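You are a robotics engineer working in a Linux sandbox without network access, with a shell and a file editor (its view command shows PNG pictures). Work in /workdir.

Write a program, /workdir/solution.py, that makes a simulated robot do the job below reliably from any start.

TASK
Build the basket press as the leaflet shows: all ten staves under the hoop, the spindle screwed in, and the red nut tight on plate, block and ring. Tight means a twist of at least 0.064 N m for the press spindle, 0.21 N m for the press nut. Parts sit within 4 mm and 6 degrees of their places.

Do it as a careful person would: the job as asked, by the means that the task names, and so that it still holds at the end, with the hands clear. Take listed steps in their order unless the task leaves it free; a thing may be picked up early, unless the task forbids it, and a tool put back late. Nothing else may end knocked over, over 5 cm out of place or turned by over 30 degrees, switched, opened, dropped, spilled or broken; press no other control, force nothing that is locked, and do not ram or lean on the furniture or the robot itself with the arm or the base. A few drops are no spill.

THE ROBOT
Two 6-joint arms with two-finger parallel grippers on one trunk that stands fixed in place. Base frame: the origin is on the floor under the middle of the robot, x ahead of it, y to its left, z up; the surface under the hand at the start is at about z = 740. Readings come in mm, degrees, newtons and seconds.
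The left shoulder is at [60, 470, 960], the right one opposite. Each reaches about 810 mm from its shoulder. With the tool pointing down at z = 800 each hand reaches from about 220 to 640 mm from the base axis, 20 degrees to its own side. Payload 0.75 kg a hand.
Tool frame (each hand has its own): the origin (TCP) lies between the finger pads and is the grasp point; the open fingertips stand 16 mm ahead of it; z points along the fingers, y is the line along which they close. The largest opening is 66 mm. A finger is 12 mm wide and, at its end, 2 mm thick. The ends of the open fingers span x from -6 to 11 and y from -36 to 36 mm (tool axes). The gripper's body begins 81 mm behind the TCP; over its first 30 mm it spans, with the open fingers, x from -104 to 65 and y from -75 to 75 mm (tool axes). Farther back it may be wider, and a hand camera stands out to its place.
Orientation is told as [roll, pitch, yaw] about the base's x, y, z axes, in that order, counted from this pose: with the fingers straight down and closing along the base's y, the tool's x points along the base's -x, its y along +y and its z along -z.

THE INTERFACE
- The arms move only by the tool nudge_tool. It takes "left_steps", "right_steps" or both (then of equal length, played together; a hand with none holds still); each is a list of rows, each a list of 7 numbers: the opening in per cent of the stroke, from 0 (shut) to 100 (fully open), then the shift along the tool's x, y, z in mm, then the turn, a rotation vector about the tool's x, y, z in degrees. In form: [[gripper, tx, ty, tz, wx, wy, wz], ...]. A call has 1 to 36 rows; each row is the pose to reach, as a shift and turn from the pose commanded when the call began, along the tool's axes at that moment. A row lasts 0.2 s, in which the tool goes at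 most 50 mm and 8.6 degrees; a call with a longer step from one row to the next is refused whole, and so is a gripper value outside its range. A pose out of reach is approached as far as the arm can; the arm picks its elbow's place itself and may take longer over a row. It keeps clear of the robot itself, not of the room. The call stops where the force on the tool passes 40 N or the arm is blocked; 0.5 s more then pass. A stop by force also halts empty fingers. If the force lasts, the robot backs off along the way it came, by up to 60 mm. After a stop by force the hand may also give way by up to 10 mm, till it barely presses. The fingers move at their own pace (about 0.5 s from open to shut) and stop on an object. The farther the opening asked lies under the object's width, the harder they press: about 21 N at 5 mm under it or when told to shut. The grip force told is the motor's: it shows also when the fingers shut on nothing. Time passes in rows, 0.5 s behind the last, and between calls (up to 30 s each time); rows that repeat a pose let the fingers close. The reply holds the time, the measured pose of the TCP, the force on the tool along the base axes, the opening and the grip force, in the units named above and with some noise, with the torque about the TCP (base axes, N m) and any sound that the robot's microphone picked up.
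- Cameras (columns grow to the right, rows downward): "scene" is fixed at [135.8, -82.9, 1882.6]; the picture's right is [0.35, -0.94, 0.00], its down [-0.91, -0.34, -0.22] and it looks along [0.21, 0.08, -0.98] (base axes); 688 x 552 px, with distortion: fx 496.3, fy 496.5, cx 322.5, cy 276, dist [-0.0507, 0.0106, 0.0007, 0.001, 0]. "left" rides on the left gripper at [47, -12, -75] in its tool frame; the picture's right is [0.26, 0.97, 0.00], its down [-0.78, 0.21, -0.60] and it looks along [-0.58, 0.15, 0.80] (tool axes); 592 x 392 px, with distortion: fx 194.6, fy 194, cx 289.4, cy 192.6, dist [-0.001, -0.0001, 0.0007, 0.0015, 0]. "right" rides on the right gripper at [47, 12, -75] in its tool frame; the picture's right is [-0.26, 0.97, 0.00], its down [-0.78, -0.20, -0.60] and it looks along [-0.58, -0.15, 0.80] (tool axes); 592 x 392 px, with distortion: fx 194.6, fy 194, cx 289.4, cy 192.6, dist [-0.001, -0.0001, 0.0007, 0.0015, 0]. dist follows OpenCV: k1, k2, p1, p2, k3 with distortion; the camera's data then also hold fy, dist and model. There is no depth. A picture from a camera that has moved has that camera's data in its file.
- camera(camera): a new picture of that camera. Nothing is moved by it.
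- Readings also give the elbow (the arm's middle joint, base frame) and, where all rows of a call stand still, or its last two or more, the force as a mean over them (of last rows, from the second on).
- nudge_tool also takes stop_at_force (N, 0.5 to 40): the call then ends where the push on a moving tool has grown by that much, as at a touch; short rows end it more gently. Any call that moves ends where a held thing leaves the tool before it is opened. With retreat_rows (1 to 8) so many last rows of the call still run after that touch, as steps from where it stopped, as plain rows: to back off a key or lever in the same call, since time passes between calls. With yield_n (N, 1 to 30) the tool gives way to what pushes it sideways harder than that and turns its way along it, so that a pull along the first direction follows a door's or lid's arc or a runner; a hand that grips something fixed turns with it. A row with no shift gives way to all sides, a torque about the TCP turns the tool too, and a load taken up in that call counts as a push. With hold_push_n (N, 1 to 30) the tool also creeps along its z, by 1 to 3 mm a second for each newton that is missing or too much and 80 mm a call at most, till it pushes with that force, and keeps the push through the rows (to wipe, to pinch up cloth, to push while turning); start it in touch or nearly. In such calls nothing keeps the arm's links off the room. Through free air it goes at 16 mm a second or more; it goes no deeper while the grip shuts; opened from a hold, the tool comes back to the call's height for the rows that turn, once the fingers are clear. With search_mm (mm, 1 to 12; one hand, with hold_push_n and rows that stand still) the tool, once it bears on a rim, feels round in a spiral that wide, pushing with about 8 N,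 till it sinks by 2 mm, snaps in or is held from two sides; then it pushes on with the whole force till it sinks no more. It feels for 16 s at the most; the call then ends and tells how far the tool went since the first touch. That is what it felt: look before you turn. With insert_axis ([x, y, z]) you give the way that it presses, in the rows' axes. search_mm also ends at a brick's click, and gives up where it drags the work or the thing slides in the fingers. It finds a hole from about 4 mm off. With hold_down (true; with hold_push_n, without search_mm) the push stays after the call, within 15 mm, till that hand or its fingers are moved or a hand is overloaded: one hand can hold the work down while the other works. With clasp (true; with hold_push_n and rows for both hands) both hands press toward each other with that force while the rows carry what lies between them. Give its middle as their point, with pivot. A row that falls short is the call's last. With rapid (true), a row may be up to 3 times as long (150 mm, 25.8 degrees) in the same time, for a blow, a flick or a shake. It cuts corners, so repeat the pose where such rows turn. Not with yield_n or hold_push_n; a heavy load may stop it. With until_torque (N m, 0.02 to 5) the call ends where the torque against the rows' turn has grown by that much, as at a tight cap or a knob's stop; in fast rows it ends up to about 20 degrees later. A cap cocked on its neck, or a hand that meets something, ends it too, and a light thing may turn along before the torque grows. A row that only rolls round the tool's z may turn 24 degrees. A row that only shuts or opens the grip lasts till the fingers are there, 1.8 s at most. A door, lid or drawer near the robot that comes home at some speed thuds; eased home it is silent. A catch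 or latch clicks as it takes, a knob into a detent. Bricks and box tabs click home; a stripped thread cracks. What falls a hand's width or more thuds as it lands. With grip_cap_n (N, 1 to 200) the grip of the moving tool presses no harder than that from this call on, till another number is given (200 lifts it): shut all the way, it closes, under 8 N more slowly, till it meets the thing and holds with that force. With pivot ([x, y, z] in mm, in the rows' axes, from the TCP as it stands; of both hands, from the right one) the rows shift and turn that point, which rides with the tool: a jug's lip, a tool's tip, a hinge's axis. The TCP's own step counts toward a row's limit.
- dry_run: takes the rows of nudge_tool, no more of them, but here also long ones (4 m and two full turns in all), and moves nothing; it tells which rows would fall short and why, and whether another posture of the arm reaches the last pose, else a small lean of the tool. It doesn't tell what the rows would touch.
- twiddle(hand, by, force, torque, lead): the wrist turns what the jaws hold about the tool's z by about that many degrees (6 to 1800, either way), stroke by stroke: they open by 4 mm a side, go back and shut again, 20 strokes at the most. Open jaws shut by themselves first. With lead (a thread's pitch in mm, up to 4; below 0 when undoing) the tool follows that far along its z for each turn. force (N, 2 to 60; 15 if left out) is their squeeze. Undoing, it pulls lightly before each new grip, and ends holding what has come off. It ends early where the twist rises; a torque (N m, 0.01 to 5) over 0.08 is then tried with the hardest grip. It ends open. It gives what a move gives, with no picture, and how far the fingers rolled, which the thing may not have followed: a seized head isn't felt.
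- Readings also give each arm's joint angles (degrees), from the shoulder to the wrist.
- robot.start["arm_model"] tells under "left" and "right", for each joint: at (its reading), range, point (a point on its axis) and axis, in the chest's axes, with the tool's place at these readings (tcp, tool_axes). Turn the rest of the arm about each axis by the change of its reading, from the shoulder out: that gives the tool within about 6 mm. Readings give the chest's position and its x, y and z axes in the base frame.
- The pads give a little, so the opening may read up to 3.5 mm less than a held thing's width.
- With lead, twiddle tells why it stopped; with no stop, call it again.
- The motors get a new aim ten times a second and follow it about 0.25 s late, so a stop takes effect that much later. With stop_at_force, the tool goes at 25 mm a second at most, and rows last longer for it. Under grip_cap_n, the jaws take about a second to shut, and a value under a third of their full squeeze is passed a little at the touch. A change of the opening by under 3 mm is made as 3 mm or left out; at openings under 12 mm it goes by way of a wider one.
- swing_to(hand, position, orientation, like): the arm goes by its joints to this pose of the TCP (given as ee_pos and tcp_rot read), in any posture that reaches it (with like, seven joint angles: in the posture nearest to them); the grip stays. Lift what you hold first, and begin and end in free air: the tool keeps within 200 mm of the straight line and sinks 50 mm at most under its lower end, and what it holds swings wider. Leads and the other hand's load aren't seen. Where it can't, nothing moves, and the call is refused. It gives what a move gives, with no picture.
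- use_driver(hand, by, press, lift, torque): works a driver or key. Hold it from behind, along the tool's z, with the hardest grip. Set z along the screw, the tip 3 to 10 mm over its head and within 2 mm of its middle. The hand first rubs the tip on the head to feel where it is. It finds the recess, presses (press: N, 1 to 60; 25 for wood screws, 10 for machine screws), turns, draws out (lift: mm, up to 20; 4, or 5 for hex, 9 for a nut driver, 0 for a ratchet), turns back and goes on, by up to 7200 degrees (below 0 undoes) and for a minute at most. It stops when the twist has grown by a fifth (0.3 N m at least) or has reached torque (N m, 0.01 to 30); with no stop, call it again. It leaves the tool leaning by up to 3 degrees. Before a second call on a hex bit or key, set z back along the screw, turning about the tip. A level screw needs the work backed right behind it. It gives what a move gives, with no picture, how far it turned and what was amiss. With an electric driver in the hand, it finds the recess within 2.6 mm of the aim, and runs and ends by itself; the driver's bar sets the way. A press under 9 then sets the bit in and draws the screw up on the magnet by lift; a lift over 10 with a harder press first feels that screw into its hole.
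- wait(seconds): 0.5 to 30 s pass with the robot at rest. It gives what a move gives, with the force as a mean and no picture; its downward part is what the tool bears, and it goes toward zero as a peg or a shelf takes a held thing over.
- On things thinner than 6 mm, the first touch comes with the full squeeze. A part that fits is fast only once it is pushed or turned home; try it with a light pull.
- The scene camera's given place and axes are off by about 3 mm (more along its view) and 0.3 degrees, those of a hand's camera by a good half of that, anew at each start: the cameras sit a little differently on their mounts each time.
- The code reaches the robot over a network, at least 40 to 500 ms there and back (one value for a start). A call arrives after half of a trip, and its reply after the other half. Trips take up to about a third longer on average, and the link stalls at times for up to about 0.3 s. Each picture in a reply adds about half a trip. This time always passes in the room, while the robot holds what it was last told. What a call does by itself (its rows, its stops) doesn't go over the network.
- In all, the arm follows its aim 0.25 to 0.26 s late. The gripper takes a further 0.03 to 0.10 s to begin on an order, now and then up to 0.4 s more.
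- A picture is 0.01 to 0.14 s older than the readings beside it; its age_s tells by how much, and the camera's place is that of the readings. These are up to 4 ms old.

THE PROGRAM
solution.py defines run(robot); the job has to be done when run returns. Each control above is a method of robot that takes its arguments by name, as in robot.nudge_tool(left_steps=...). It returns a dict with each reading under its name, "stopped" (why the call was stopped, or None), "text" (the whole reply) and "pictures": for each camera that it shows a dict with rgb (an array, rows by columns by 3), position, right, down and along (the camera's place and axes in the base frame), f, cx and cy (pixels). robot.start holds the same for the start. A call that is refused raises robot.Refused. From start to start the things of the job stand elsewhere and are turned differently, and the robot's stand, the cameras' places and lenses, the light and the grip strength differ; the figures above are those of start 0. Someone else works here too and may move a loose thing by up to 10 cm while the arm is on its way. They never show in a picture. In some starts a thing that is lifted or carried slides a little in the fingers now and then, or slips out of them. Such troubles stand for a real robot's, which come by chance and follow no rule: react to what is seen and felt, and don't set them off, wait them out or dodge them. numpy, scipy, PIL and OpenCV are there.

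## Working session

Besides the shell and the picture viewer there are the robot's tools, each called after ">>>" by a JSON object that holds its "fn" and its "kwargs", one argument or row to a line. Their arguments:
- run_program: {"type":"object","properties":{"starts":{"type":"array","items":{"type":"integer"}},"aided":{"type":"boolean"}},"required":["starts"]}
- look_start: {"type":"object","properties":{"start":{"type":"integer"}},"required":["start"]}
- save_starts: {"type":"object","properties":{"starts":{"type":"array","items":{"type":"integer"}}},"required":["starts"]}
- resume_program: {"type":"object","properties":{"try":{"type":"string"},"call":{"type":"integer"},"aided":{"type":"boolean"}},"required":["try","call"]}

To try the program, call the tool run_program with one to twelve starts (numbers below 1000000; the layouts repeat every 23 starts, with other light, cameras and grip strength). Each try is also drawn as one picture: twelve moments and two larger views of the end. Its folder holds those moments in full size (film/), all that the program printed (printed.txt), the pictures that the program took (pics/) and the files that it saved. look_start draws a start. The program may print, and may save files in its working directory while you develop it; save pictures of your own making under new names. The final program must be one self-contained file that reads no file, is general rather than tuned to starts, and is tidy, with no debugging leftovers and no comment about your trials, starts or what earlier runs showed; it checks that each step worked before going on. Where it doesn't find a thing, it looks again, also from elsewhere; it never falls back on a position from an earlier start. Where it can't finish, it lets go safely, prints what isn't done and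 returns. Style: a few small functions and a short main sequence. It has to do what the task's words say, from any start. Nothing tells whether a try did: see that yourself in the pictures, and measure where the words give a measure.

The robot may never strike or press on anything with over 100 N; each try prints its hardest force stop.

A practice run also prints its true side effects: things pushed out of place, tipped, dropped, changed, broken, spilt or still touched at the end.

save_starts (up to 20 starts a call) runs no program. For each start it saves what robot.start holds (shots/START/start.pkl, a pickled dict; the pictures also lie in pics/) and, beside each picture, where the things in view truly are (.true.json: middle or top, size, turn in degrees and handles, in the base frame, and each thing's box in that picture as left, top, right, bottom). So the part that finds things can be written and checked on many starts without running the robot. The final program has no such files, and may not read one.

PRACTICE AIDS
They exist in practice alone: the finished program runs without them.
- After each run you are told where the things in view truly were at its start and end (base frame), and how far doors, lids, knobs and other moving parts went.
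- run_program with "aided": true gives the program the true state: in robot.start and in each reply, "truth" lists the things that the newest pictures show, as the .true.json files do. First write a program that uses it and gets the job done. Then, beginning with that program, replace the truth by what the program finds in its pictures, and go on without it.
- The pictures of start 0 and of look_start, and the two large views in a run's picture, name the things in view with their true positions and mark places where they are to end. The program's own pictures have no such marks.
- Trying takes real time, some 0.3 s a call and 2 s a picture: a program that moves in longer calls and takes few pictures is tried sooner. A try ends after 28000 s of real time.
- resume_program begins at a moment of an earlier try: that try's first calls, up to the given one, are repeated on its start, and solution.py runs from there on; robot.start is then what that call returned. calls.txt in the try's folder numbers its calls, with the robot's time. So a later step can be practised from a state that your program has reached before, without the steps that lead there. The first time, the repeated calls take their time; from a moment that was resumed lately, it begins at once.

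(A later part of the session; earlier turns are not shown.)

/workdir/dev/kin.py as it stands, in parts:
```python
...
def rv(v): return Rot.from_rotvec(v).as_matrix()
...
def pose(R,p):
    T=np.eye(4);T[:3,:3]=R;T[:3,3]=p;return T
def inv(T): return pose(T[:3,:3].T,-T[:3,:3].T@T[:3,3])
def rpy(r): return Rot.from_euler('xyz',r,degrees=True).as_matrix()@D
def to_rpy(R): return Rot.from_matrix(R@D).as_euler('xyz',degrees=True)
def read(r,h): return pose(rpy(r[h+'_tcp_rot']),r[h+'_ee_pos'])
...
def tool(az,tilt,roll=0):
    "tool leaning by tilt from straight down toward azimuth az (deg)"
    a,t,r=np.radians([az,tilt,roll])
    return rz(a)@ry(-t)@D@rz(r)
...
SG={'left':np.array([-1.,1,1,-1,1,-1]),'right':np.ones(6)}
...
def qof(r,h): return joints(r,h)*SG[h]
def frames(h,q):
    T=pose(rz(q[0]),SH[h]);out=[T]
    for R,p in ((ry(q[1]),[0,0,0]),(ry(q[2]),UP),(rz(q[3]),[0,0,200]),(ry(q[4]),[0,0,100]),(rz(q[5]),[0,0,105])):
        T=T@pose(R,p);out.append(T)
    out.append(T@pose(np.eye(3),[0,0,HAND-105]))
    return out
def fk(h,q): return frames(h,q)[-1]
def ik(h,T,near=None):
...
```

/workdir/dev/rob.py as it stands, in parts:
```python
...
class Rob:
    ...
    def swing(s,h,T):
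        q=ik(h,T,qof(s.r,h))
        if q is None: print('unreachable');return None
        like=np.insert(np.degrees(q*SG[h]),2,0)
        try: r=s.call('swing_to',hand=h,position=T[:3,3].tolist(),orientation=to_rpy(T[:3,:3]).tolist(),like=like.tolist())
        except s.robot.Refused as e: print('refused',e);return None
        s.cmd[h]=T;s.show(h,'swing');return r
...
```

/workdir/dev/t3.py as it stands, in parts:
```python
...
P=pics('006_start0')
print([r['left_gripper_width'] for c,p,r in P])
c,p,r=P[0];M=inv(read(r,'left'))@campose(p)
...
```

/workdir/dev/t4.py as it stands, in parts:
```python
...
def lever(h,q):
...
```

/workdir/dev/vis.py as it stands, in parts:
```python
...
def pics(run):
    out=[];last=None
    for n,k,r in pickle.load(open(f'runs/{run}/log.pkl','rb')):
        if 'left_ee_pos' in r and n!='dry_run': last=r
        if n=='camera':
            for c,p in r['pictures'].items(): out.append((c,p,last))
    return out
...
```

```bash
cd /workdir; cat > dev/t5.py <<'E'
from vis import *
np.set_printoptions(suppress=True,precision=3,linewidth=220)
L=pickle.load(open('runs/006_start0/log.pkl','rb'))
Q=[];C=[];PE=[]
for n,k,r in L:
    if n=='swing_to' and k['hand']=='left': cmd=pose(rpy(k['orientation']),k['position'])
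    elif n=='nudge_tool':
        a=k['left_steps'][-1];cmd=cmd@pose(rv(np.radians(a[4:])),a[1:4])
        q=ik('left',read(r,'left'),qof(r,'left'));Q.append(np.degrees(np.r_[q[:3],qof(r,'left')]));C.append(np.degrees(ik('left',cmd,q)))
        PE.append(np.r_[fk('left',qof(r,'left'))[:3,3]-r['left_ee_pos']])
Q=np.array(Q);C=np.array(C)
print(np.std(PE,0),np.mean(PE,0))
for i in range(34,62): print(C[i],Q[i],Q[i,3:]-C[i])
E
python3 dev/t5.py
```

```text
[0.25  0.266 0.377] [ 0.094  0.175 -0.063]
[-43.181  28.635  79.53    4.965  26.966  -6.678] [-43.058  30.901  79.3   -43.1    30.9    79.2     5.1    27.8    -6.7  ] [ 0.081  2.265 -0.33   0.135  0.834 -0.022]
[-43.427  28.218  80.233   5.398  26.703  -7.249] [-43.246  30.554  79.839 -43.3    30.6    79.8     5.5    27.5    -7.2  ] [ 0.127  2.382 -0.433  0.102  0.797  0.049]
[-43.181  28.635  79.53    4.965  26.966  -6.678] [-43.234  30.497  79.937 -43.3    30.5    80.      5.4    27.5    -7.1  ] [-0.119  1.865  0.47   0.435  0.534 -0.422]
[-42.938  29.056  78.818   4.542  27.237  -6.119] [-43.021  30.451  79.671 -43.     30.5    79.6     4.7    27.5    -6.3  ] [-0.062  1.444  0.782  0.158  0.263 -0.181]
[-42.697  29.482  78.096   4.13   27.515  -5.572] [-42.79   30.381  78.891 -42.8    30.4    78.8     4.2    27.6    -5.8  ] [-0.103  0.918  0.704  0.07   0.085 -0.228]
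[-42.458  29.912  77.365   3.728  27.8    -5.037] [-42.569  30.433  78.115 -42.6    30.4    78.1     3.8    27.8    -5.2  ] [-0.142  0.488  0.735  0.072  0.    -0.163]
[-42.221  30.348  76.622   3.336  28.092  -4.515] [-42.394  30.681  77.569 -42.4    30.7    77.5     3.5    28.1    -4.8  ] [-0.179  0.352  0.878  0.164  0.008 -0.285]
[-41.986  30.788  75.869   2.955  28.392  -4.004] [-42.045  31.018  76.982 -42.1    31.     76.9     3.1    28.4    -4.2  ] [-0.114  0.212  1.031  0.145  0.008 -0.196]
[-41.754  31.233  75.106   2.583  28.699  -3.506] [-41.815  31.567  76.035 -41.8    31.6    76.      2.7    28.7    -3.6  ] [-0.046  0.367  0.894  0.117  0.001 -0.094]
[-41.523  31.684  74.33    2.221  29.014  -3.02 ] [-41.633  32.043  75.332 -41.6    32.     75.4     2.4    29.     -3.2  ] [-0.077  0.316  1.07   0.179 -0.014 -0.18 ]
[-41.295  32.14   73.543   1.869  29.336  -2.545] [-41.353  32.498  74.511 -41.3    32.5    74.5     2.     29.3    -2.7  ] [-0.005  0.36   0.957  0.131 -0.036 -0.155]
[-41.068  32.602  72.744   1.526  29.667  -2.082] [-41.241  33.057  73.571 -41.2    33.1    73.5     1.7    29.7    -2.4  ] [-0.132  0.498  0.756  0.174  0.033 -0.318]
[-40.844  33.07   71.933   1.194  30.005  -1.631] [-40.918  33.562  72.668 -40.9    33.6    72.7     1.3    30.1    -1.8  ] [-0.056  0.53   0.767  0.106  0.095 -0.169]
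[-40.622  33.544  71.108   0.87   30.352  -1.191] [-40.808  34.002  71.759 -40.8    34.     71.8     1.1    30.5    -1.5  ] [-0.178  0.456  0.692  0.23   0.148 -0.309]
[-40.401  34.025  70.27    0.556  30.707  -0.762] [-40.528  34.371  71.259 -40.5    34.4    71.2     0.8    30.7    -1.   ] [-0.099  0.375  0.93   0.244 -0.007 -0.238]
[-40.183  34.512  69.418   0.251  31.071  -0.344] [-40.436  34.933  70.341 -40.4    34.9    70.3     0.5    31.1    -0.7  ] [-0.217  0.388  0.882  0.249  0.029 -0.356]
[-40.401  34.025  70.27    0.556  30.707  -0.762] [-40.396  35.008  70.372 -40.4    35.     70.4     0.5    31.1    -0.7  ] [ 0.001  0.975  0.13  -0.056  0.393  0.062]
[-40.622  33.544  71.108   0.87   30.352  -1.191] [-40.467  35.038  71.069 -40.5    35.     71.1     0.8    30.8    -1.1  ] [ 0.122  1.456 -0.008 -0.07   0.448  0.091]
[-40.844  33.07   71.933   1.194  30.005  -1.631] [-40.773  34.965  72.071 -40.7    35.     72.      1.2    30.4    -1.6  ] [0.144 1.93  0.067 0.006 0.395 0.031]
[-41.068  32.602  72.744   1.526  29.667  -2.082] [-40.899  34.811  72.902 -40.9    34.8    72.9     1.4    30.1    -1.9  ] [ 0.168  2.198  0.156 -0.126  0.433  0.182]
[-41.295  32.14   73.543   1.869  29.336  -2.545] [-41.123  34.376  73.651 -41.1    34.4    73.7     1.7    29.7    -2.4  ] [ 0.195  2.26   0.157 -0.169  0.364  0.145]
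[-41.523  31.684  74.33    2.221  29.014  -3.02 ] [-41.372  33.871  74.469 -41.4    33.9    74.3     2.1    29.5    -2.9  ] [ 0.123  2.216 -0.03  -0.121  0.486  0.12 ]
[-41.781  32.088  73.634   2.573  29.317  -3.504] [-41.61   33.83   74.347 -41.6    33.9    74.2     2.5    29.5    -3.4  ] [ 0.181  1.812  0.566 -0.073  0.183  0.104]
[-42.037  32.498  72.926   2.915  29.627  -3.975] [-41.94   33.827  73.732 -42.     33.9    73.7     2.9    29.8    -4.   ] [ 0.037  1.402  0.774 -0.015  0.173 -0.025]
[-42.291  32.912  72.207   3.247  29.943  -4.435] [-42.152  33.889  72.893 -42.2    33.9    72.9     3.2    30.1    -4.4  ] [ 0.091  0.988  0.693 -0.047  0.157  0.035]
[-42.543  33.333  71.477   3.569  30.267  -4.883] [-42.402  33.817  72.222 -42.4    33.9    72.1     3.4    30.5    -4.7  ] [ 0.143  0.567  0.623 -0.169  0.233  0.183]
[-42.793  33.759  70.734   3.882  30.599  -5.318] [-42.589  34.183  71.382 -42.6    34.2    71.4     3.7    30.8    -5.1  ] [ 0.193  0.441  0.666 -0.182  0.201  0.218]
[-43.041  34.191  69.98    4.185  30.937  -5.743] [-42.835  34.65   70.769 -42.8    34.7    70.7     3.9    31.     -5.5  ] [ 0.241  0.509  0.72  -0.285  0.063  0.243]
```

```bash
cd /workdir; cat > dev/t6.py <<'E'
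from vis import *
exec(open('dev/t4.py').read().split('for s in range(3)')[0])
rows=[]
for s in range(3):
  for x in pickle.load(open(f'runs/007_start{s}/data.pkl','rb')):
    h=x[0];q=ik(h,x[4],x[3]);q[3:]=x[3][3:];rows.append((lever(h,x[1]),np.sign(x[2]),np.degrees(q-x[1])))
G=np.array([r[0] for r in rows]);S=np.array([r[1] for r in rows]);E=np.array([r[2] for r in rows])
from scipy.optimize import least_squares
def f(x):
    t=G@np.r_[x[0],x[1],1,x[2]];c=np.r_[0,x[3:8]];m=t*c
    return (m-S*(x[8:14]+x[14:20]*np.abs(m))-E)
z=least_squares(lambda x:np.r_[f(x).ravel(),x[14:20]*.3],np.r_[1,1,0,np.ones(5),np.zeros(12)],loss='soft_l1',f_scale=.15);print(z.x[:3],z.x[3:8],z.x[8:14],z.x[14:],f(z.x).std(0))
x=z.x;q=np.radians([-42,33,75,2,29,-3]);m=lever('left',q)@np.r_[x[0],x[1],1,x[2]]*np.r_[0,x[3:8]];print(m,x[8:14]+x[14:20]*np.abs(m))
E
python3 dev/t6.py
```

```text
[0.87 1.73 0.21] [0.77 0.6  4.3  2.35 8.49] [0.15 0.24 0.39 0.2  0.22 0.17] [ 0.    0.5  -0.    0.02  0.02  0.02] [0.1  0.13 0.21 0.26 0.16 0.3 ]
[ 0.    1.26  0.52 -0.01  0.2  -0.  ] [0.15 0.88 0.39 0.2  0.23 0.17]
```

```bash
cd /workdir; cat > dev/ctl.py <<'E'
import pickle,time
from kin import *
AX=[2,1,1,2,1,2]
def jac(h,q,p=None):
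    fr=frames(h,q);p=fr[-1][:3,3] if p is None else p
    return np.array([np.r_[np.cross(f[:3,a],p-f[:3,3]),f[:3,a]] for f,a in zip(fr,AX)]).T
def load(h,q):
    fr=frames(h,q);t=np.zeros(6)
    for n,p,m in ((2,fr[2][:3,3],.87),(4,fr[4][:3,3],1.73),(6,fr[5][:3,3]-21*fr[5][:3,0],1.)):
        for j in range(n): t[j]+=m*np.cross(p-fr[j][:3,3],[0,0,-1])@fr[j][:3,AX[j]]/1000
    return t
def droop(h,q,s):
    mid=load(h,q)*[0,.79,.52,4.3,3.3,8]
    return np.radians(mid-s*(np.array([.15,.27,.5,.22,.33,.18])+[0,.5*abs(mid[1]),0,0,0,0]))
class Link:
    def __init__(s,robot): s.robot=robot;s.r=robot.start;s.log=[('start',{},robot.start)]
    def call(s,name,**k):
        r=getattr(s.robot,name)(**k);s.log.append((name,k,r))
        if 'left_ee_pos' in r and name!='dry_run': s.r=r
        return r
    def pic(s,c): return s.call('camera',camera=c)['pictures'][c]
    def save(s): pickle.dump(s.log,open('log.pkl','wb'))
class Arm:
    def __init__(s,link,h):
        s.link=link;s.h=h;s.g=100;s.bias=np.zeros((2,6));s.dir=np.zeros(6);s.c=None
    @property
    def q(s):
        q=qof(s.link.r,s.h);T=read(s.link.r,s.h);J=jac(s.h,q);F=fk(s.h,q)
        e=np.r_[T[:3,3]-F[:3,3],Rot.from_matrix(T[:3,:3]@F[:3,:3].T).as_rotvec()];w=1/np.r_[[.08]*3,[6e-4]*3]
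        A=J*w[:,None];return q+np.linalg.solve(A.T@A+np.eye(6)/6e-4**2,A.T@(e*w))
    @property
    def width(s): return s.link.r[s.h+'_gripper_width']
    def edge(s,q,d): return droop(s.h,q,d)+np.where(d>0,s.bias[0],s.bias[1])
    def swing(s,q):
        d=np.sign(q-s.q);c=q-s.edge(q,d);T=fk(s.h,c)
        r=s.link.call('swing_to',hand=s.h,position=T[:3,3].tolist(),orientation=to_rpy(T[:3,:3]).tolist(),like=np.insert(np.degrees(c*SG[s.h]),2,0).tolist())
        s.c=c;s.dir=d;return r
    def send(s,cs,**k):
        for i in range(0,len(cs),36):
            A=inv(fk(s.h,s.c));rows=[]
            for c in cs[i:i+36]:
                d=A@fk(s.h,c);rows.append([s.g,*d[:3,3].tolist(),*Rot.from_matrix(d[:3,:3]).as_rotvec(degrees=True).tolist()])
            r=s.link.call('nudge_tool',**{s.h+'_steps':rows},**k);s.c=c
            if r['stopped']: print('STOPPED',r['stopped']);s.c=s.q-droop(s.h,s.q,0*c);break
        return r
    def follow(s,path,learn=.8,dead=2e-4,**k):
        prev=s.q;c=s.c.copy();cs=[];moved=np.zeros(6,bool)
        for q in path:
            go=np.abs(q-prev)>dead;s.dir=np.where(go,np.sign(q-prev),s.dir);moved|=go
            c=np.where(go,q-s.edge(q,s.dir),c);prev=np.where(go,q,prev);cs.append(c)
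        r=s.send(cs,**k)
        e=np.clip(s.q-prev,-.005,.005)*moved*learn;s.bias[0]+=e*(s.dir>0);s.bias[1]+=e*(s.dir<0)
        return r
    def settle(s,q,tol=.4,n=6,verbose=False):
        for i in range(n):
            J=jac(s.h,q);e=J@(q-s.q);size=max(np.linalg.norm(e[:3]),100*np.linalg.norm(e[3:]))
            if verbose: print('   settle',i,e[:3].round(2),np.degrees(q-s.q).round(2))
            if size<tol: break
            s.follow([q],dead=np.array([3e-4,3e-4,4e-4,15e-4,10e-4,20e-4]))
        return size
    def line(s,T,step=20,**k):
        q=s.q;A=fk(s.h,q);w=Rot.from_matrix(A[:3,:3].T@T[:3,:3]).as_rotvec();d=T[:3,3]-A[:3,3]
        n=int(max(1,np.ceil(np.linalg.norm(d)/step),np.ceil(np.degrees(np.linalg.norm(w))/5)));path=[]
        for i in range(1,n+1): q=ik(s.h,pose(A[:3,:3]@rv(w*i/n),A[:3,3]+d*i/n),q);path.append(q)
        s.follow(path,**k);return q
    def go(s,T):
        q=ik(s.h,T,s.q)
        if q is None: print('unreachable');return None
        s.swing(q);return q
    def grip(s,mm,rows=4,**k):
        s.g=float(np.clip(mm/.66,0,100));return s.send([s.c]*rows,**k)
E
cat > solution.py <<'E'
import sys;sys.path.insert(0,'/workdir/dev')
from ctl import *
np.set_printoptions(suppress=True,linewidth=200)
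def aim(target,az,tilt,dist,roll=0,lead=14):
    R=tool(az,tilt,roll);a=np.radians(lead)
    cam=np.array(target)-dist*(R@np.array([-np.sin(a),0,np.cos(a)]))
    return pose(R,cam-R@np.array([47,0,-75]))
def run(robot):
    b=Link(robot);L=Arm(b,'left');R=Arm(b,'right');rng=np.random.default_rng(0)
    R.go(pose(tool(0,0),[330,-250,1000]))
    T=pose(tool(-40,45),[560,50,960]);q=L.go(T);L.settle(q,verbose=True)
    for i in range(6):
        T[:3,3]+=rng.normal(size=3)*2;print('target');L.settle(ik('left',T,L.q),verbose=True)
    for i in range(8):
        T[2,3]-=2;q=L.line(T);print('down',(fk('left',L.q)-T)[:3,3].round(2))
    L.go(pose(tool(0,0),[400,200,1020]))
    R.go(pose(tool(90,70),[400,-40,1050]))
    for roll,g in ((0,66),(90,66),(90,10),(45,10),(0,10)):
        L.go(pose(tool(0,0,-roll),[400,120,980]));L.grip(g);b.pic('right');b.pic('scene')
    L.grip(66);L.go(pose(tool(-20,45),[600,170,960]));b.pic('left')
    L.go(pose(tool(0,0),[330,300,1000]))
    for tgt,views in (([482,-315,820],[(20,50,170),(60,30,200)]),([739,-366,785],[(5,45,170),(30,30,190)]),([598,-126,750],[(30,15,190),(10,35,190)]),([306,-347,750],[(20,5,150),(0,30,150)]),([333,-151,745],[(50,0,140),(50,30,140)]),([407,50,750],[(55,20,170),(30,35,170)])):
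        R.go(pose(tool(0,20),[400,-250,1020]))
        for az,tilt,dist in views:
            if R.go(aim(tgt,az,tilt,dist)) is not None: b.pic('right')
    R.go(pose(tool(0,20),[400,-250,1020]))
    T=pose(tool(20,45),[482-8,-315-3,930]);R.go(T);R.grip(40)
    T[2,3]=885;R.settle(R.line(T));b.pic('right');print(R.grip(0)['text']);b.pic('right')
    T[2,3]=960;R.line(T,10);b.pic('right');b.pic('scene')
    T=pose(tool(45,45),[400,-50,1000]);R.line(T);b.pic('right')
    L.go(pose(tool(-90,60),[400,80,900]));b.pic('left')
    L.go(pose(tool(-90,75),[400,60,860]));b.pic('left');b.pic('scene')
    b.save()
E
```

```text
(no output)
```

>>> {"fn": "run_program", "kwargs": {
  "starts": [0]
}}

```text
start 0: the program ran to its end; ended at 154 s after 131 calls; force stops 0; side effects: bp stave is still touched; bp spindle is still touched; picture: runs/008_start0/film.png
truly, at the start (base frame, mm): oak stave middle [404.0, 340.0, 800.0], turned -91.0 degrees; oak stave middle [404.0, 298.0, 800.0], turned -91.0 degrees; oak stave middle [403.0, 256.0, 800.0], turned -91.0 degrees; oak stave middle [403.0, 214.0, 800.0], turned -91.0 degrees; oak stave middle [402.0, 172.0, 800.0], turned -91.0 degrees; oak stave middle [484.0, 340.0, 800.0], turned -91.0 degrees; oak stave middle [484.0, 298.0, 800.0], turned -91.0 degrees; oak stave middle [483.0, 256.0, 800.0], turned -91.0 degrees; oak stave middle [483.0, 214.0, 800.0], turned -91.0 degrees; oak stave middle [482.0, 172.0, 800.0], turned -91.0 degrees; basket hoop middle [598.0, -126.0, 749.0], turned -75.0 degrees; press plate middle [739.0, -366.0, 784.0], turned -80.0 degrees; pressure block middle [306.0, -347.0, 751.0], turned -99.0 degrees; thrust ring middle [333.0, -151.0, 745.0], turned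 -152.0 degrees; press spindle middle [482.0, -315.0, 819.0], turned -93.0 degrees; press nut middle [407.0, 50.0, 753.0], turned 139.0 degrees
truly, at the end (base frame, mm): oak stave middle [404.0, 298.0, 800.0], turned -90.0 degrees; oak stave middle [403.0, 256.0, 800.0], turned -90.0 degrees; oak stave middle [403.0, 214.0, 800.0], turned -90.0 degrees; oak stave middle [407.0, 172.0, 800.0], turned -90.0 degrees; oak stave middle [484.0, 340.0, 800.0], turned -90.0 degrees; oak stave middle [484.0, 298.0, 800.0], turned -90.0 degrees; oak stave middle [483.0, 256.0, 800.0], turned -90.0 degrees; oak stave middle [483.0, 214.0, 800.0], turned -90.0 degrees; oak stave middle [483.0, 172.0, 800.0], turned -90.0 degrees; basket hoop middle [598.0, -126.0, 749.0], turned -75.0 degrees; press plate middle [739.0, -366.0, 784.0], turned -80.0 degrees; pressure block middle [306.0, -347.0, 751.0], turned -99.0 degrees; thrust ring middle [333.0, -151.0, 745.0], turned -152.0 degrees; press spindle middle [399.0, -46.0, 924.0], turned -67.0 degrees; press nut middle [407.0, 50.0, 753.0], turned 139.0 degrees; stave holder middle [443.0, 256.0, 754.0], turned -90.0 degrees
[ 0.12  0.05 -0.24 -0.01  0.27  0.02]
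   settle 4 [ 0.71  1.58 -0.43] [ 0.13 -0.09  0.26  0.08 -0.2  -0.06]
   settle 5 [-0.01  1.26 -0.28] [ 0.15 -0.09  0.13 -0.39  0.14  0.47]
target
   settle 0 [-2.96 -2.64  0.09] [-0.34 -0.09  0.09 -0.01  0.09 -0.07]
   settle 1 [ 1.29  0.62 -0.74] [ 0.08  0.1   0.05  0.2  -0.31 -0.2 ]
   settle 2 [-0.95 -1.42  1.89] [-0.16 -0.18  0.09  0.08 -0.21  0.01]
   settle 3 [-0.98 -0.8   1.21] [-0.14 -0.15  0.08  0.2  -0.03 -0.29]
   settle 4 [-0.6   1.1  -0.84] [ 0.   -0.05  0.06  0.22  0.38 -0.28]
   settle 5 [-0.25  0.89 -0.65] [ 0.   -0.03  0.07  0.28  0.21 -0.28]
target
   settle 0 [-3.95 -0.4  -2.64] [-0.37 -0.42  1.22  0.78 -0.74 -0.93]
   settle 1 [-1.49  2.05 -1.54] [ 0.04 -0.35  0.81  0.09 -0.23 -0.12]
   settle 2 [-1.42  0.98 -2.95] [ 0.06 -0.03  0.41 -0.5   0.07  0.47]
   settle 3 [ 0.39  0.22 -1.35] [ 0.05  0.03  0.3  -0.08 -0.53  0.13]
   settle 4 [ 0.47 -0.65  0.8 ] [-0.05  0.07 -0.22  0.19  0.02 -0.21]
   settle 5 [-1.37  1.51 -2.93] [ 0.05 -0.09  0.5  -0.2   0.05 -0.01]
target
   settle 0 [-1.43 -0.15 -0.64] [-0.17 -0.1   0.22  0.49  0.07  0.01]
   settle 1 [ 0.12 -0.98 -1.14] [-0.07  0.21 -0.13  0.11 -0.1  -0.09]
   settle 2 [ 0.42 -0.6  -1.23] [ 0.05  0.21 -0.13 -0.4  -0.1   0.21]
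   settle 3 [-0.1   0.29 -0.45] [ 0.05 -0.01  0.06 -0.22  0.01 -0.09]
   settle 4 [-1.08  0.74 -0.06] [ 0.02 -0.16  0.15 -0.18  0.3   0.22]
   settle 5 [ 0.54 -0.69  1.94] [-0.09 -0.13  0.11  0.5  -0.52 -0.3 ]
down [-0.43 -0.95  1.88]
down [ 0.85  0.61 -2.02]
down [ 0.25  0.14 -0.71]
down [-0.24 -0.5   1.53]
down [ 1.17  0.72 -1.35]
down [-0.57  0.38 -1.35]
down [-0.97  0.39 -1.53]
down [ 1.16 -0.95  2.1 ]
time: 140.4
left_ee_pos: [327.9, 300.6, 1002.0]
left_tcp_rot: [-0.2, -0.4, 0.2]
left_contact_force: [-0.2, -0.5, -0.2]
left_mean force: [-0.21, 0.21, -0.56]
left_wrist_torque: [-0.03, -0.06, -0.03]
left_gripper_width: 66.0
left_finger_force: 0.0
left_joint angles: [32.3, -7.1, 0.0, 109.3, 0.0, 77.4, 32.5]
left_elbow: [79.1, 458.1, 1264.9]
right_ee_pos: [475.6, -315.6, 894.6]
right_tcp_rot: [0.2, -44.6, 20.1]
right_contact_force: [-0.7, -0.6, -0.2]
right_mean force: [-1.72, -0.8, 0.57]
right_wrist_torque: [-0.02, 0.08, 0.0]
right_gripper_width: 13.0
right_finger_force: 20.7
right_joint angles: [20.4, 6.5, 0.0, 129.2, -5.0, -0.3, 5.2]
right_elbow: [147.0, -437.9, 1251.0]
right joints allow a turn about the tool's z of: [270.0, -280.0]
chest position: [0.1, 0.1, 960.1]
chest axes: [[1.0, 0.0, 0.0], [0.0, 1.0, 0.0], [0.0, 0.0, 1.0]]
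```

```bash
cd /workdir; head -60 runs/008_start0/printed.txt
```

```text
   settle 0 [ 0.5   1.37 -0.81] [ 0.17  0.01  0.05 -0.33  0.13  0.45]
   settle 1 [ 0.25 -1.    2.71] [-0.11 -0.04 -0.36  0.35  0.21 -0.26]
   settle 2 [-0.3  -0.92  0.41] [-0.04 -0.03  0.08 -0.24 -0.26  0.15]
   settle 3 [-0.09  0.58 -0.81] [ 0.11 -0.01  0.12 -0.45  0.    0.36]
   settle 4 [-0.09  1.27 -1.28] [ 0.17  0.05 -0.04 -0.54  0.41  0.43]
   settle 5 [-0.73  0.86  0.29] [-0.07 -0.24  0.34  0.55 -0.06 -0.38]
target
   settle 0 [-0.25 -0.22 -0.  ] [-0.09  0.08 -0.23  0.38  0.37 -0.26]
   settle 1 [ 0.32 -0.48  0.08] [-0.01  0.15 -0.33  0.    0.28  0.16]
   settle 2 [ 0.36 -0.37 -0.13] [ 0.05  0.03  0.07 -0.33 -0.31 -0.06]
   settle 3 [ 0.09  1.25 -0.4 ] [ 0.07 -0.01 -0.04  0.09  0.36 -0.34]
   settle 4 [-0.76 -0.03 -0.11] [-0.04 -0.   -0.11 -0.03  0.39  0.01]
   settle 5 [-0.65 -0.26  0.8 ] [-0.02 -0.23  0.38 -0.21 -0.43 -0.07]
target
   settle 0 [ 0.64 -0.25  2.1 ] [-0.03 -0.01 -0.34  0.28  0.24 -0.08]
   settle 1 [ 0.24 -0.81  0.9 ] [ 0.04  0.1  -0.35 -0.53  0.23  0.39]
   settle 2 [ 0.6  -0.55 -0.4 ] [ 0.05  0.1   0.   -0.32 -0.33  0.21]
   settle 3 [-0.58 -0.9   0.15] [-0.13 -0.05  0.13  0.25 -0.25 -0.23]
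   settle 4 [-0.83 -1.43 -0.72] [-0.13  0.17 -0.24 -0.11  0.25 -0.01]
   settle 5 [ 0.36  0.12 -0.21] [ 0.02  0.11 -0.23  0.06  0.26 -0.12]
target
   settle 0 [ 2.86  2.04 -0.99] [ 0.38  0.19 -0.07 -0.49 -0.25  0.83]
   settle 1 [-0.86 -0.65 -0.92] [-0.06  0.02  0.1  -0.19 -0.05  0.16]
   settle 2 [ 0.16 -0.5   3.09] [-0.06 -0.04 -0.57  0.2   0.67 -0.4 ]
   settle 3 [1.   0.84 0.59] [ 0.12  0.05 -0.24 -0.01  0.27  0.02]
   settle 4 [ 0.71  1.58 -0.43] [ 0.13 -0.09  0.26  0.08 -0.2  -0.06]
   settle 5 [-0.01  1.26 -0.28] [ 0.15 -0.09  0.13 -0.39  0.14  0.47]
target
   settle 0 [-2.96 -2.64  0.09] [-0.34 -0.09  0.09 -0.01  0.09 -0.07]
   settle 1 [ 1.29  0.62 -0.74] [ 0.08  0.1   0.05  0.2  -0.31 -0.2 ]
   settle 2 [-0.95 -1.42  1.89] [-0.16 -0.18  0.09  0.08 -0.21  0.01]
   settle 3 [-0.98 -0.8   1.21] [-0.14 -0.15  0.08  0.2  -0.03 -0.29]
   settle 4 [-0.6   1.1  -0.84] [ 0.   -0.05  0.06  0.22  0.38 -0.28]
   settle 5 [-0.25  0.89 -0.65] [ 0.   -0.03  0.07  0.28  0.21 -0.28]
target
   settle 0 [-3.95 -0.4  -2.64] [-0.37 -0.42  1.22  0.78 -0.74 -0.93]
   settle 1 [-1.49  2.05 -1.54] [ 0.04 -0.35  0.81  0.09 -0.23 -0.12]
   settle 2 [-1.42  0.98 -2.95] [ 0.06 -0.03  0.41 -0.5   0.07  0.47]
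   settle 3 [ 0.39  0.22 -1.35] [ 0.05  0.03  0.3  -0.08 -0.53  0.13]
   settle 4 [ 0.47 -0.65  0.8 ] [-0.05  0.07 -0.22  0.19  0.02 -0.21]
   settle 5 [-1.37  1.51 -2.93] [ 0.05 -0.09  0.5  -0.2   0.05 -0.01]
target
   settle 0 [-1.43 -0.15 -0.64] [-0.17 -0.1   0.22  0.49  0.07  0.01]
   settle 1 [ 0.12 -0.98 -1.14] [-0.07  0.21 -0.13  0.11 -0.1  -0.09]
   settle 2 [ 0.42 -0.6  -1.23] [ 0.05  0.21 -0.13 -0.4  -0.1   0.21]
   settle 3 [-0.1   0.29 -0.45] [ 0.05 -0.01  0.06 -0.22  0.01 -0.09]
   settle 4 [-1.08  0.74 -0.06] [ 0.02 -0.16  0.15 -0.18  0.3   0.22]
   settle 5 [ 0.54 -0.69  1.94] [-0.09 -0.13  0.11  0.5  -0.52 -0.3 ]
down [-0.43 -0.95  1.88]
down [ 0.85  0.61 -2.02]
down [ 0.25  0.14 -0.71]
down [-0.24 -0.5   1.53]
down [ 1.17  0.72 -1.35]
down [-0.57  0.38 -1.35]
down [-0.97  0.39 -1.53]
down [ 1.16 -0.95  2.1 ]
time: 140.4
left_ee_pos: [327.9, 300.6, 1002.0]
left_tcp_rot: [-0.2, -0.4, 0.2]
left_contact_force: [-0.2, -0.5, -0.2]
```

```bash
cd /workdir && ls . dev runs runs/008_start0 runs/008_start0/pics && cat solution.py
```

```text
.:
dev
pics
runs
shots
solution.py
start0
view

dev:
C0.pkl
V.pkl
V2.pkl
__pycache__
ba.py
ba2.py
ba3.py
basepos.py
ctl.py
kin.py
mont.py
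rob.py
sheet.py
t1.py
t2.py
t3.py
t4.py
t5.py
t6.py
tab.py
vis.py

runs:
002_start1
004_start0
005_start0
006_start0
007_start0
007_start1
007_start2
008_start0

runs/008_start0:
calls.txt
film
film.png
log.pkl
pics
printed.txt
solution.py

runs/008_start0/pics:
000_left.json
000_left.png
000_right.json
000_right.png
000_scene.json
000_scene.png
067_right.json
067_right.png
068_scene.json
068_scene.png
071_right.json
071_right.png
072_scene.json
072_scene.png
075_right.json
075_right.png
076_scene.json
076_scene.png
079_right.json
079_right.png
080_scene.json
080_scene.png
083_right.json
083_right.png
084_scene.json
084_scene.png
087_left.json
087_left.png
093_right.json
093_right.png
095_right.json
095_right.png
099_right.json
099_right.png
101_right.json
101_right.png
105_right.json
105_right.png
107_right.json
107_right.png
111_right.json
111_right.png
113_right.json
113_right.png
117_right.json
117_right.png
119_right.json
119_right.png
123_right.json
123_right.png
125_right.json
125_right.png
138_right.json
138_right.png
140_right.json
140_right.png
142_right.json
142_right.png
143_scene.json
143_scene.png
145_right.json
145_right.png
147_left.json
147_left.png
150_left.json
150_left.png
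151_scene.json
151_scene.png
import sys;sys.path.insert(0,'/workdir/dev')
from ctl import *
np.set_printoptions(suppress=True,linewidth=200)
def aim(target,az,tilt,dist,roll=0,lead=14):
    R=tool(az,tilt,roll);a=np.radians(lead)
    cam=np.array(target)-dist*(R@np.array([-np.sin(a),0,np.cos(a)]))
    return pose(R,cam-R@np.array([47,0,-75]))
def run(robot):
    b=Link(robot);L=Arm(b,'left');R=Arm(b,'right');rng=np.random.default_rng(0)
    R.go(pose(tool(0,0),[330,-250,1000]))
    T=pose(tool(-40,45),[560,50,960]);q=L.go(T);L.settle(q,verbose=True)
    for i in range(6):
        T[:3,3]+=rng.normal(size=3)*2;print('target');L.settle(ik('left',T,L.q),verbose=True)
    for i in range(8):
        T[2,3]-=2;q=L.line(T);print('down',(fk('left',L.q)-T)[:3,3].round(2))
    L.go(pose(tool(0,0),[400,200,1020]))
    R.go(pose(tool(90,70),[400,-40,1050]))
    for roll,g in ((0,66),(90,66),(90,10),(45,10),(0,10)):
        L.go(pose(tool(0,0,-roll),[400,120,980]));L.grip(g);b.pic('right');b.pic('scene')
    L.grip(66);L.go(pose(tool(-20,45),[600,170,960]));b.pic('left')
    L.go(pose(tool(0,0),[330,300,1000]))
    for tgt,views in (([482,-315,820],[(20,50,170),(60,30,200)]),([739,-366,785],[(5,45,170),(30,30,190)]),([598,-126,750],[(30,15,190),(10,35,190)]),([306,-347,750],[(20,5,150),(0,30,150)]),([333,-151,745],[(50,0,140),(50,30,140)]),([407,50,750],[(55,20,170),(30,35,170)])):
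        R.go(pose(tool(0,20),[400,-250,1020]))
        for az,tilt,dist in views:
            if R.go(aim(tgt,az,tilt,dist)) is not None: b.pic('right')
    R.go(pose(tool(0,20),[400,-250,1020]))
    T=pose(tool(20,45),[482-8,-315-3,930]);R.go(T);R.grip(40)
    T[2,3]=885;R.settle(R.line(T));b.pic('right');print(R.grip(0)['text']);b.pic('right')
    T[2,3]=960;R.line(T,10);b.pic('right');b.pic('scene')
    T=pose(tool(45,45),[400,-50,1000]);R.line(T);b.pic('right')
    L.go(pose(tool(-90,60),[400,80,900]));b.pic('left')
    L.go(pose(tool(-90,75),[400,60,860]));b.pic('left');b.pic('scene')
    b.save()
```

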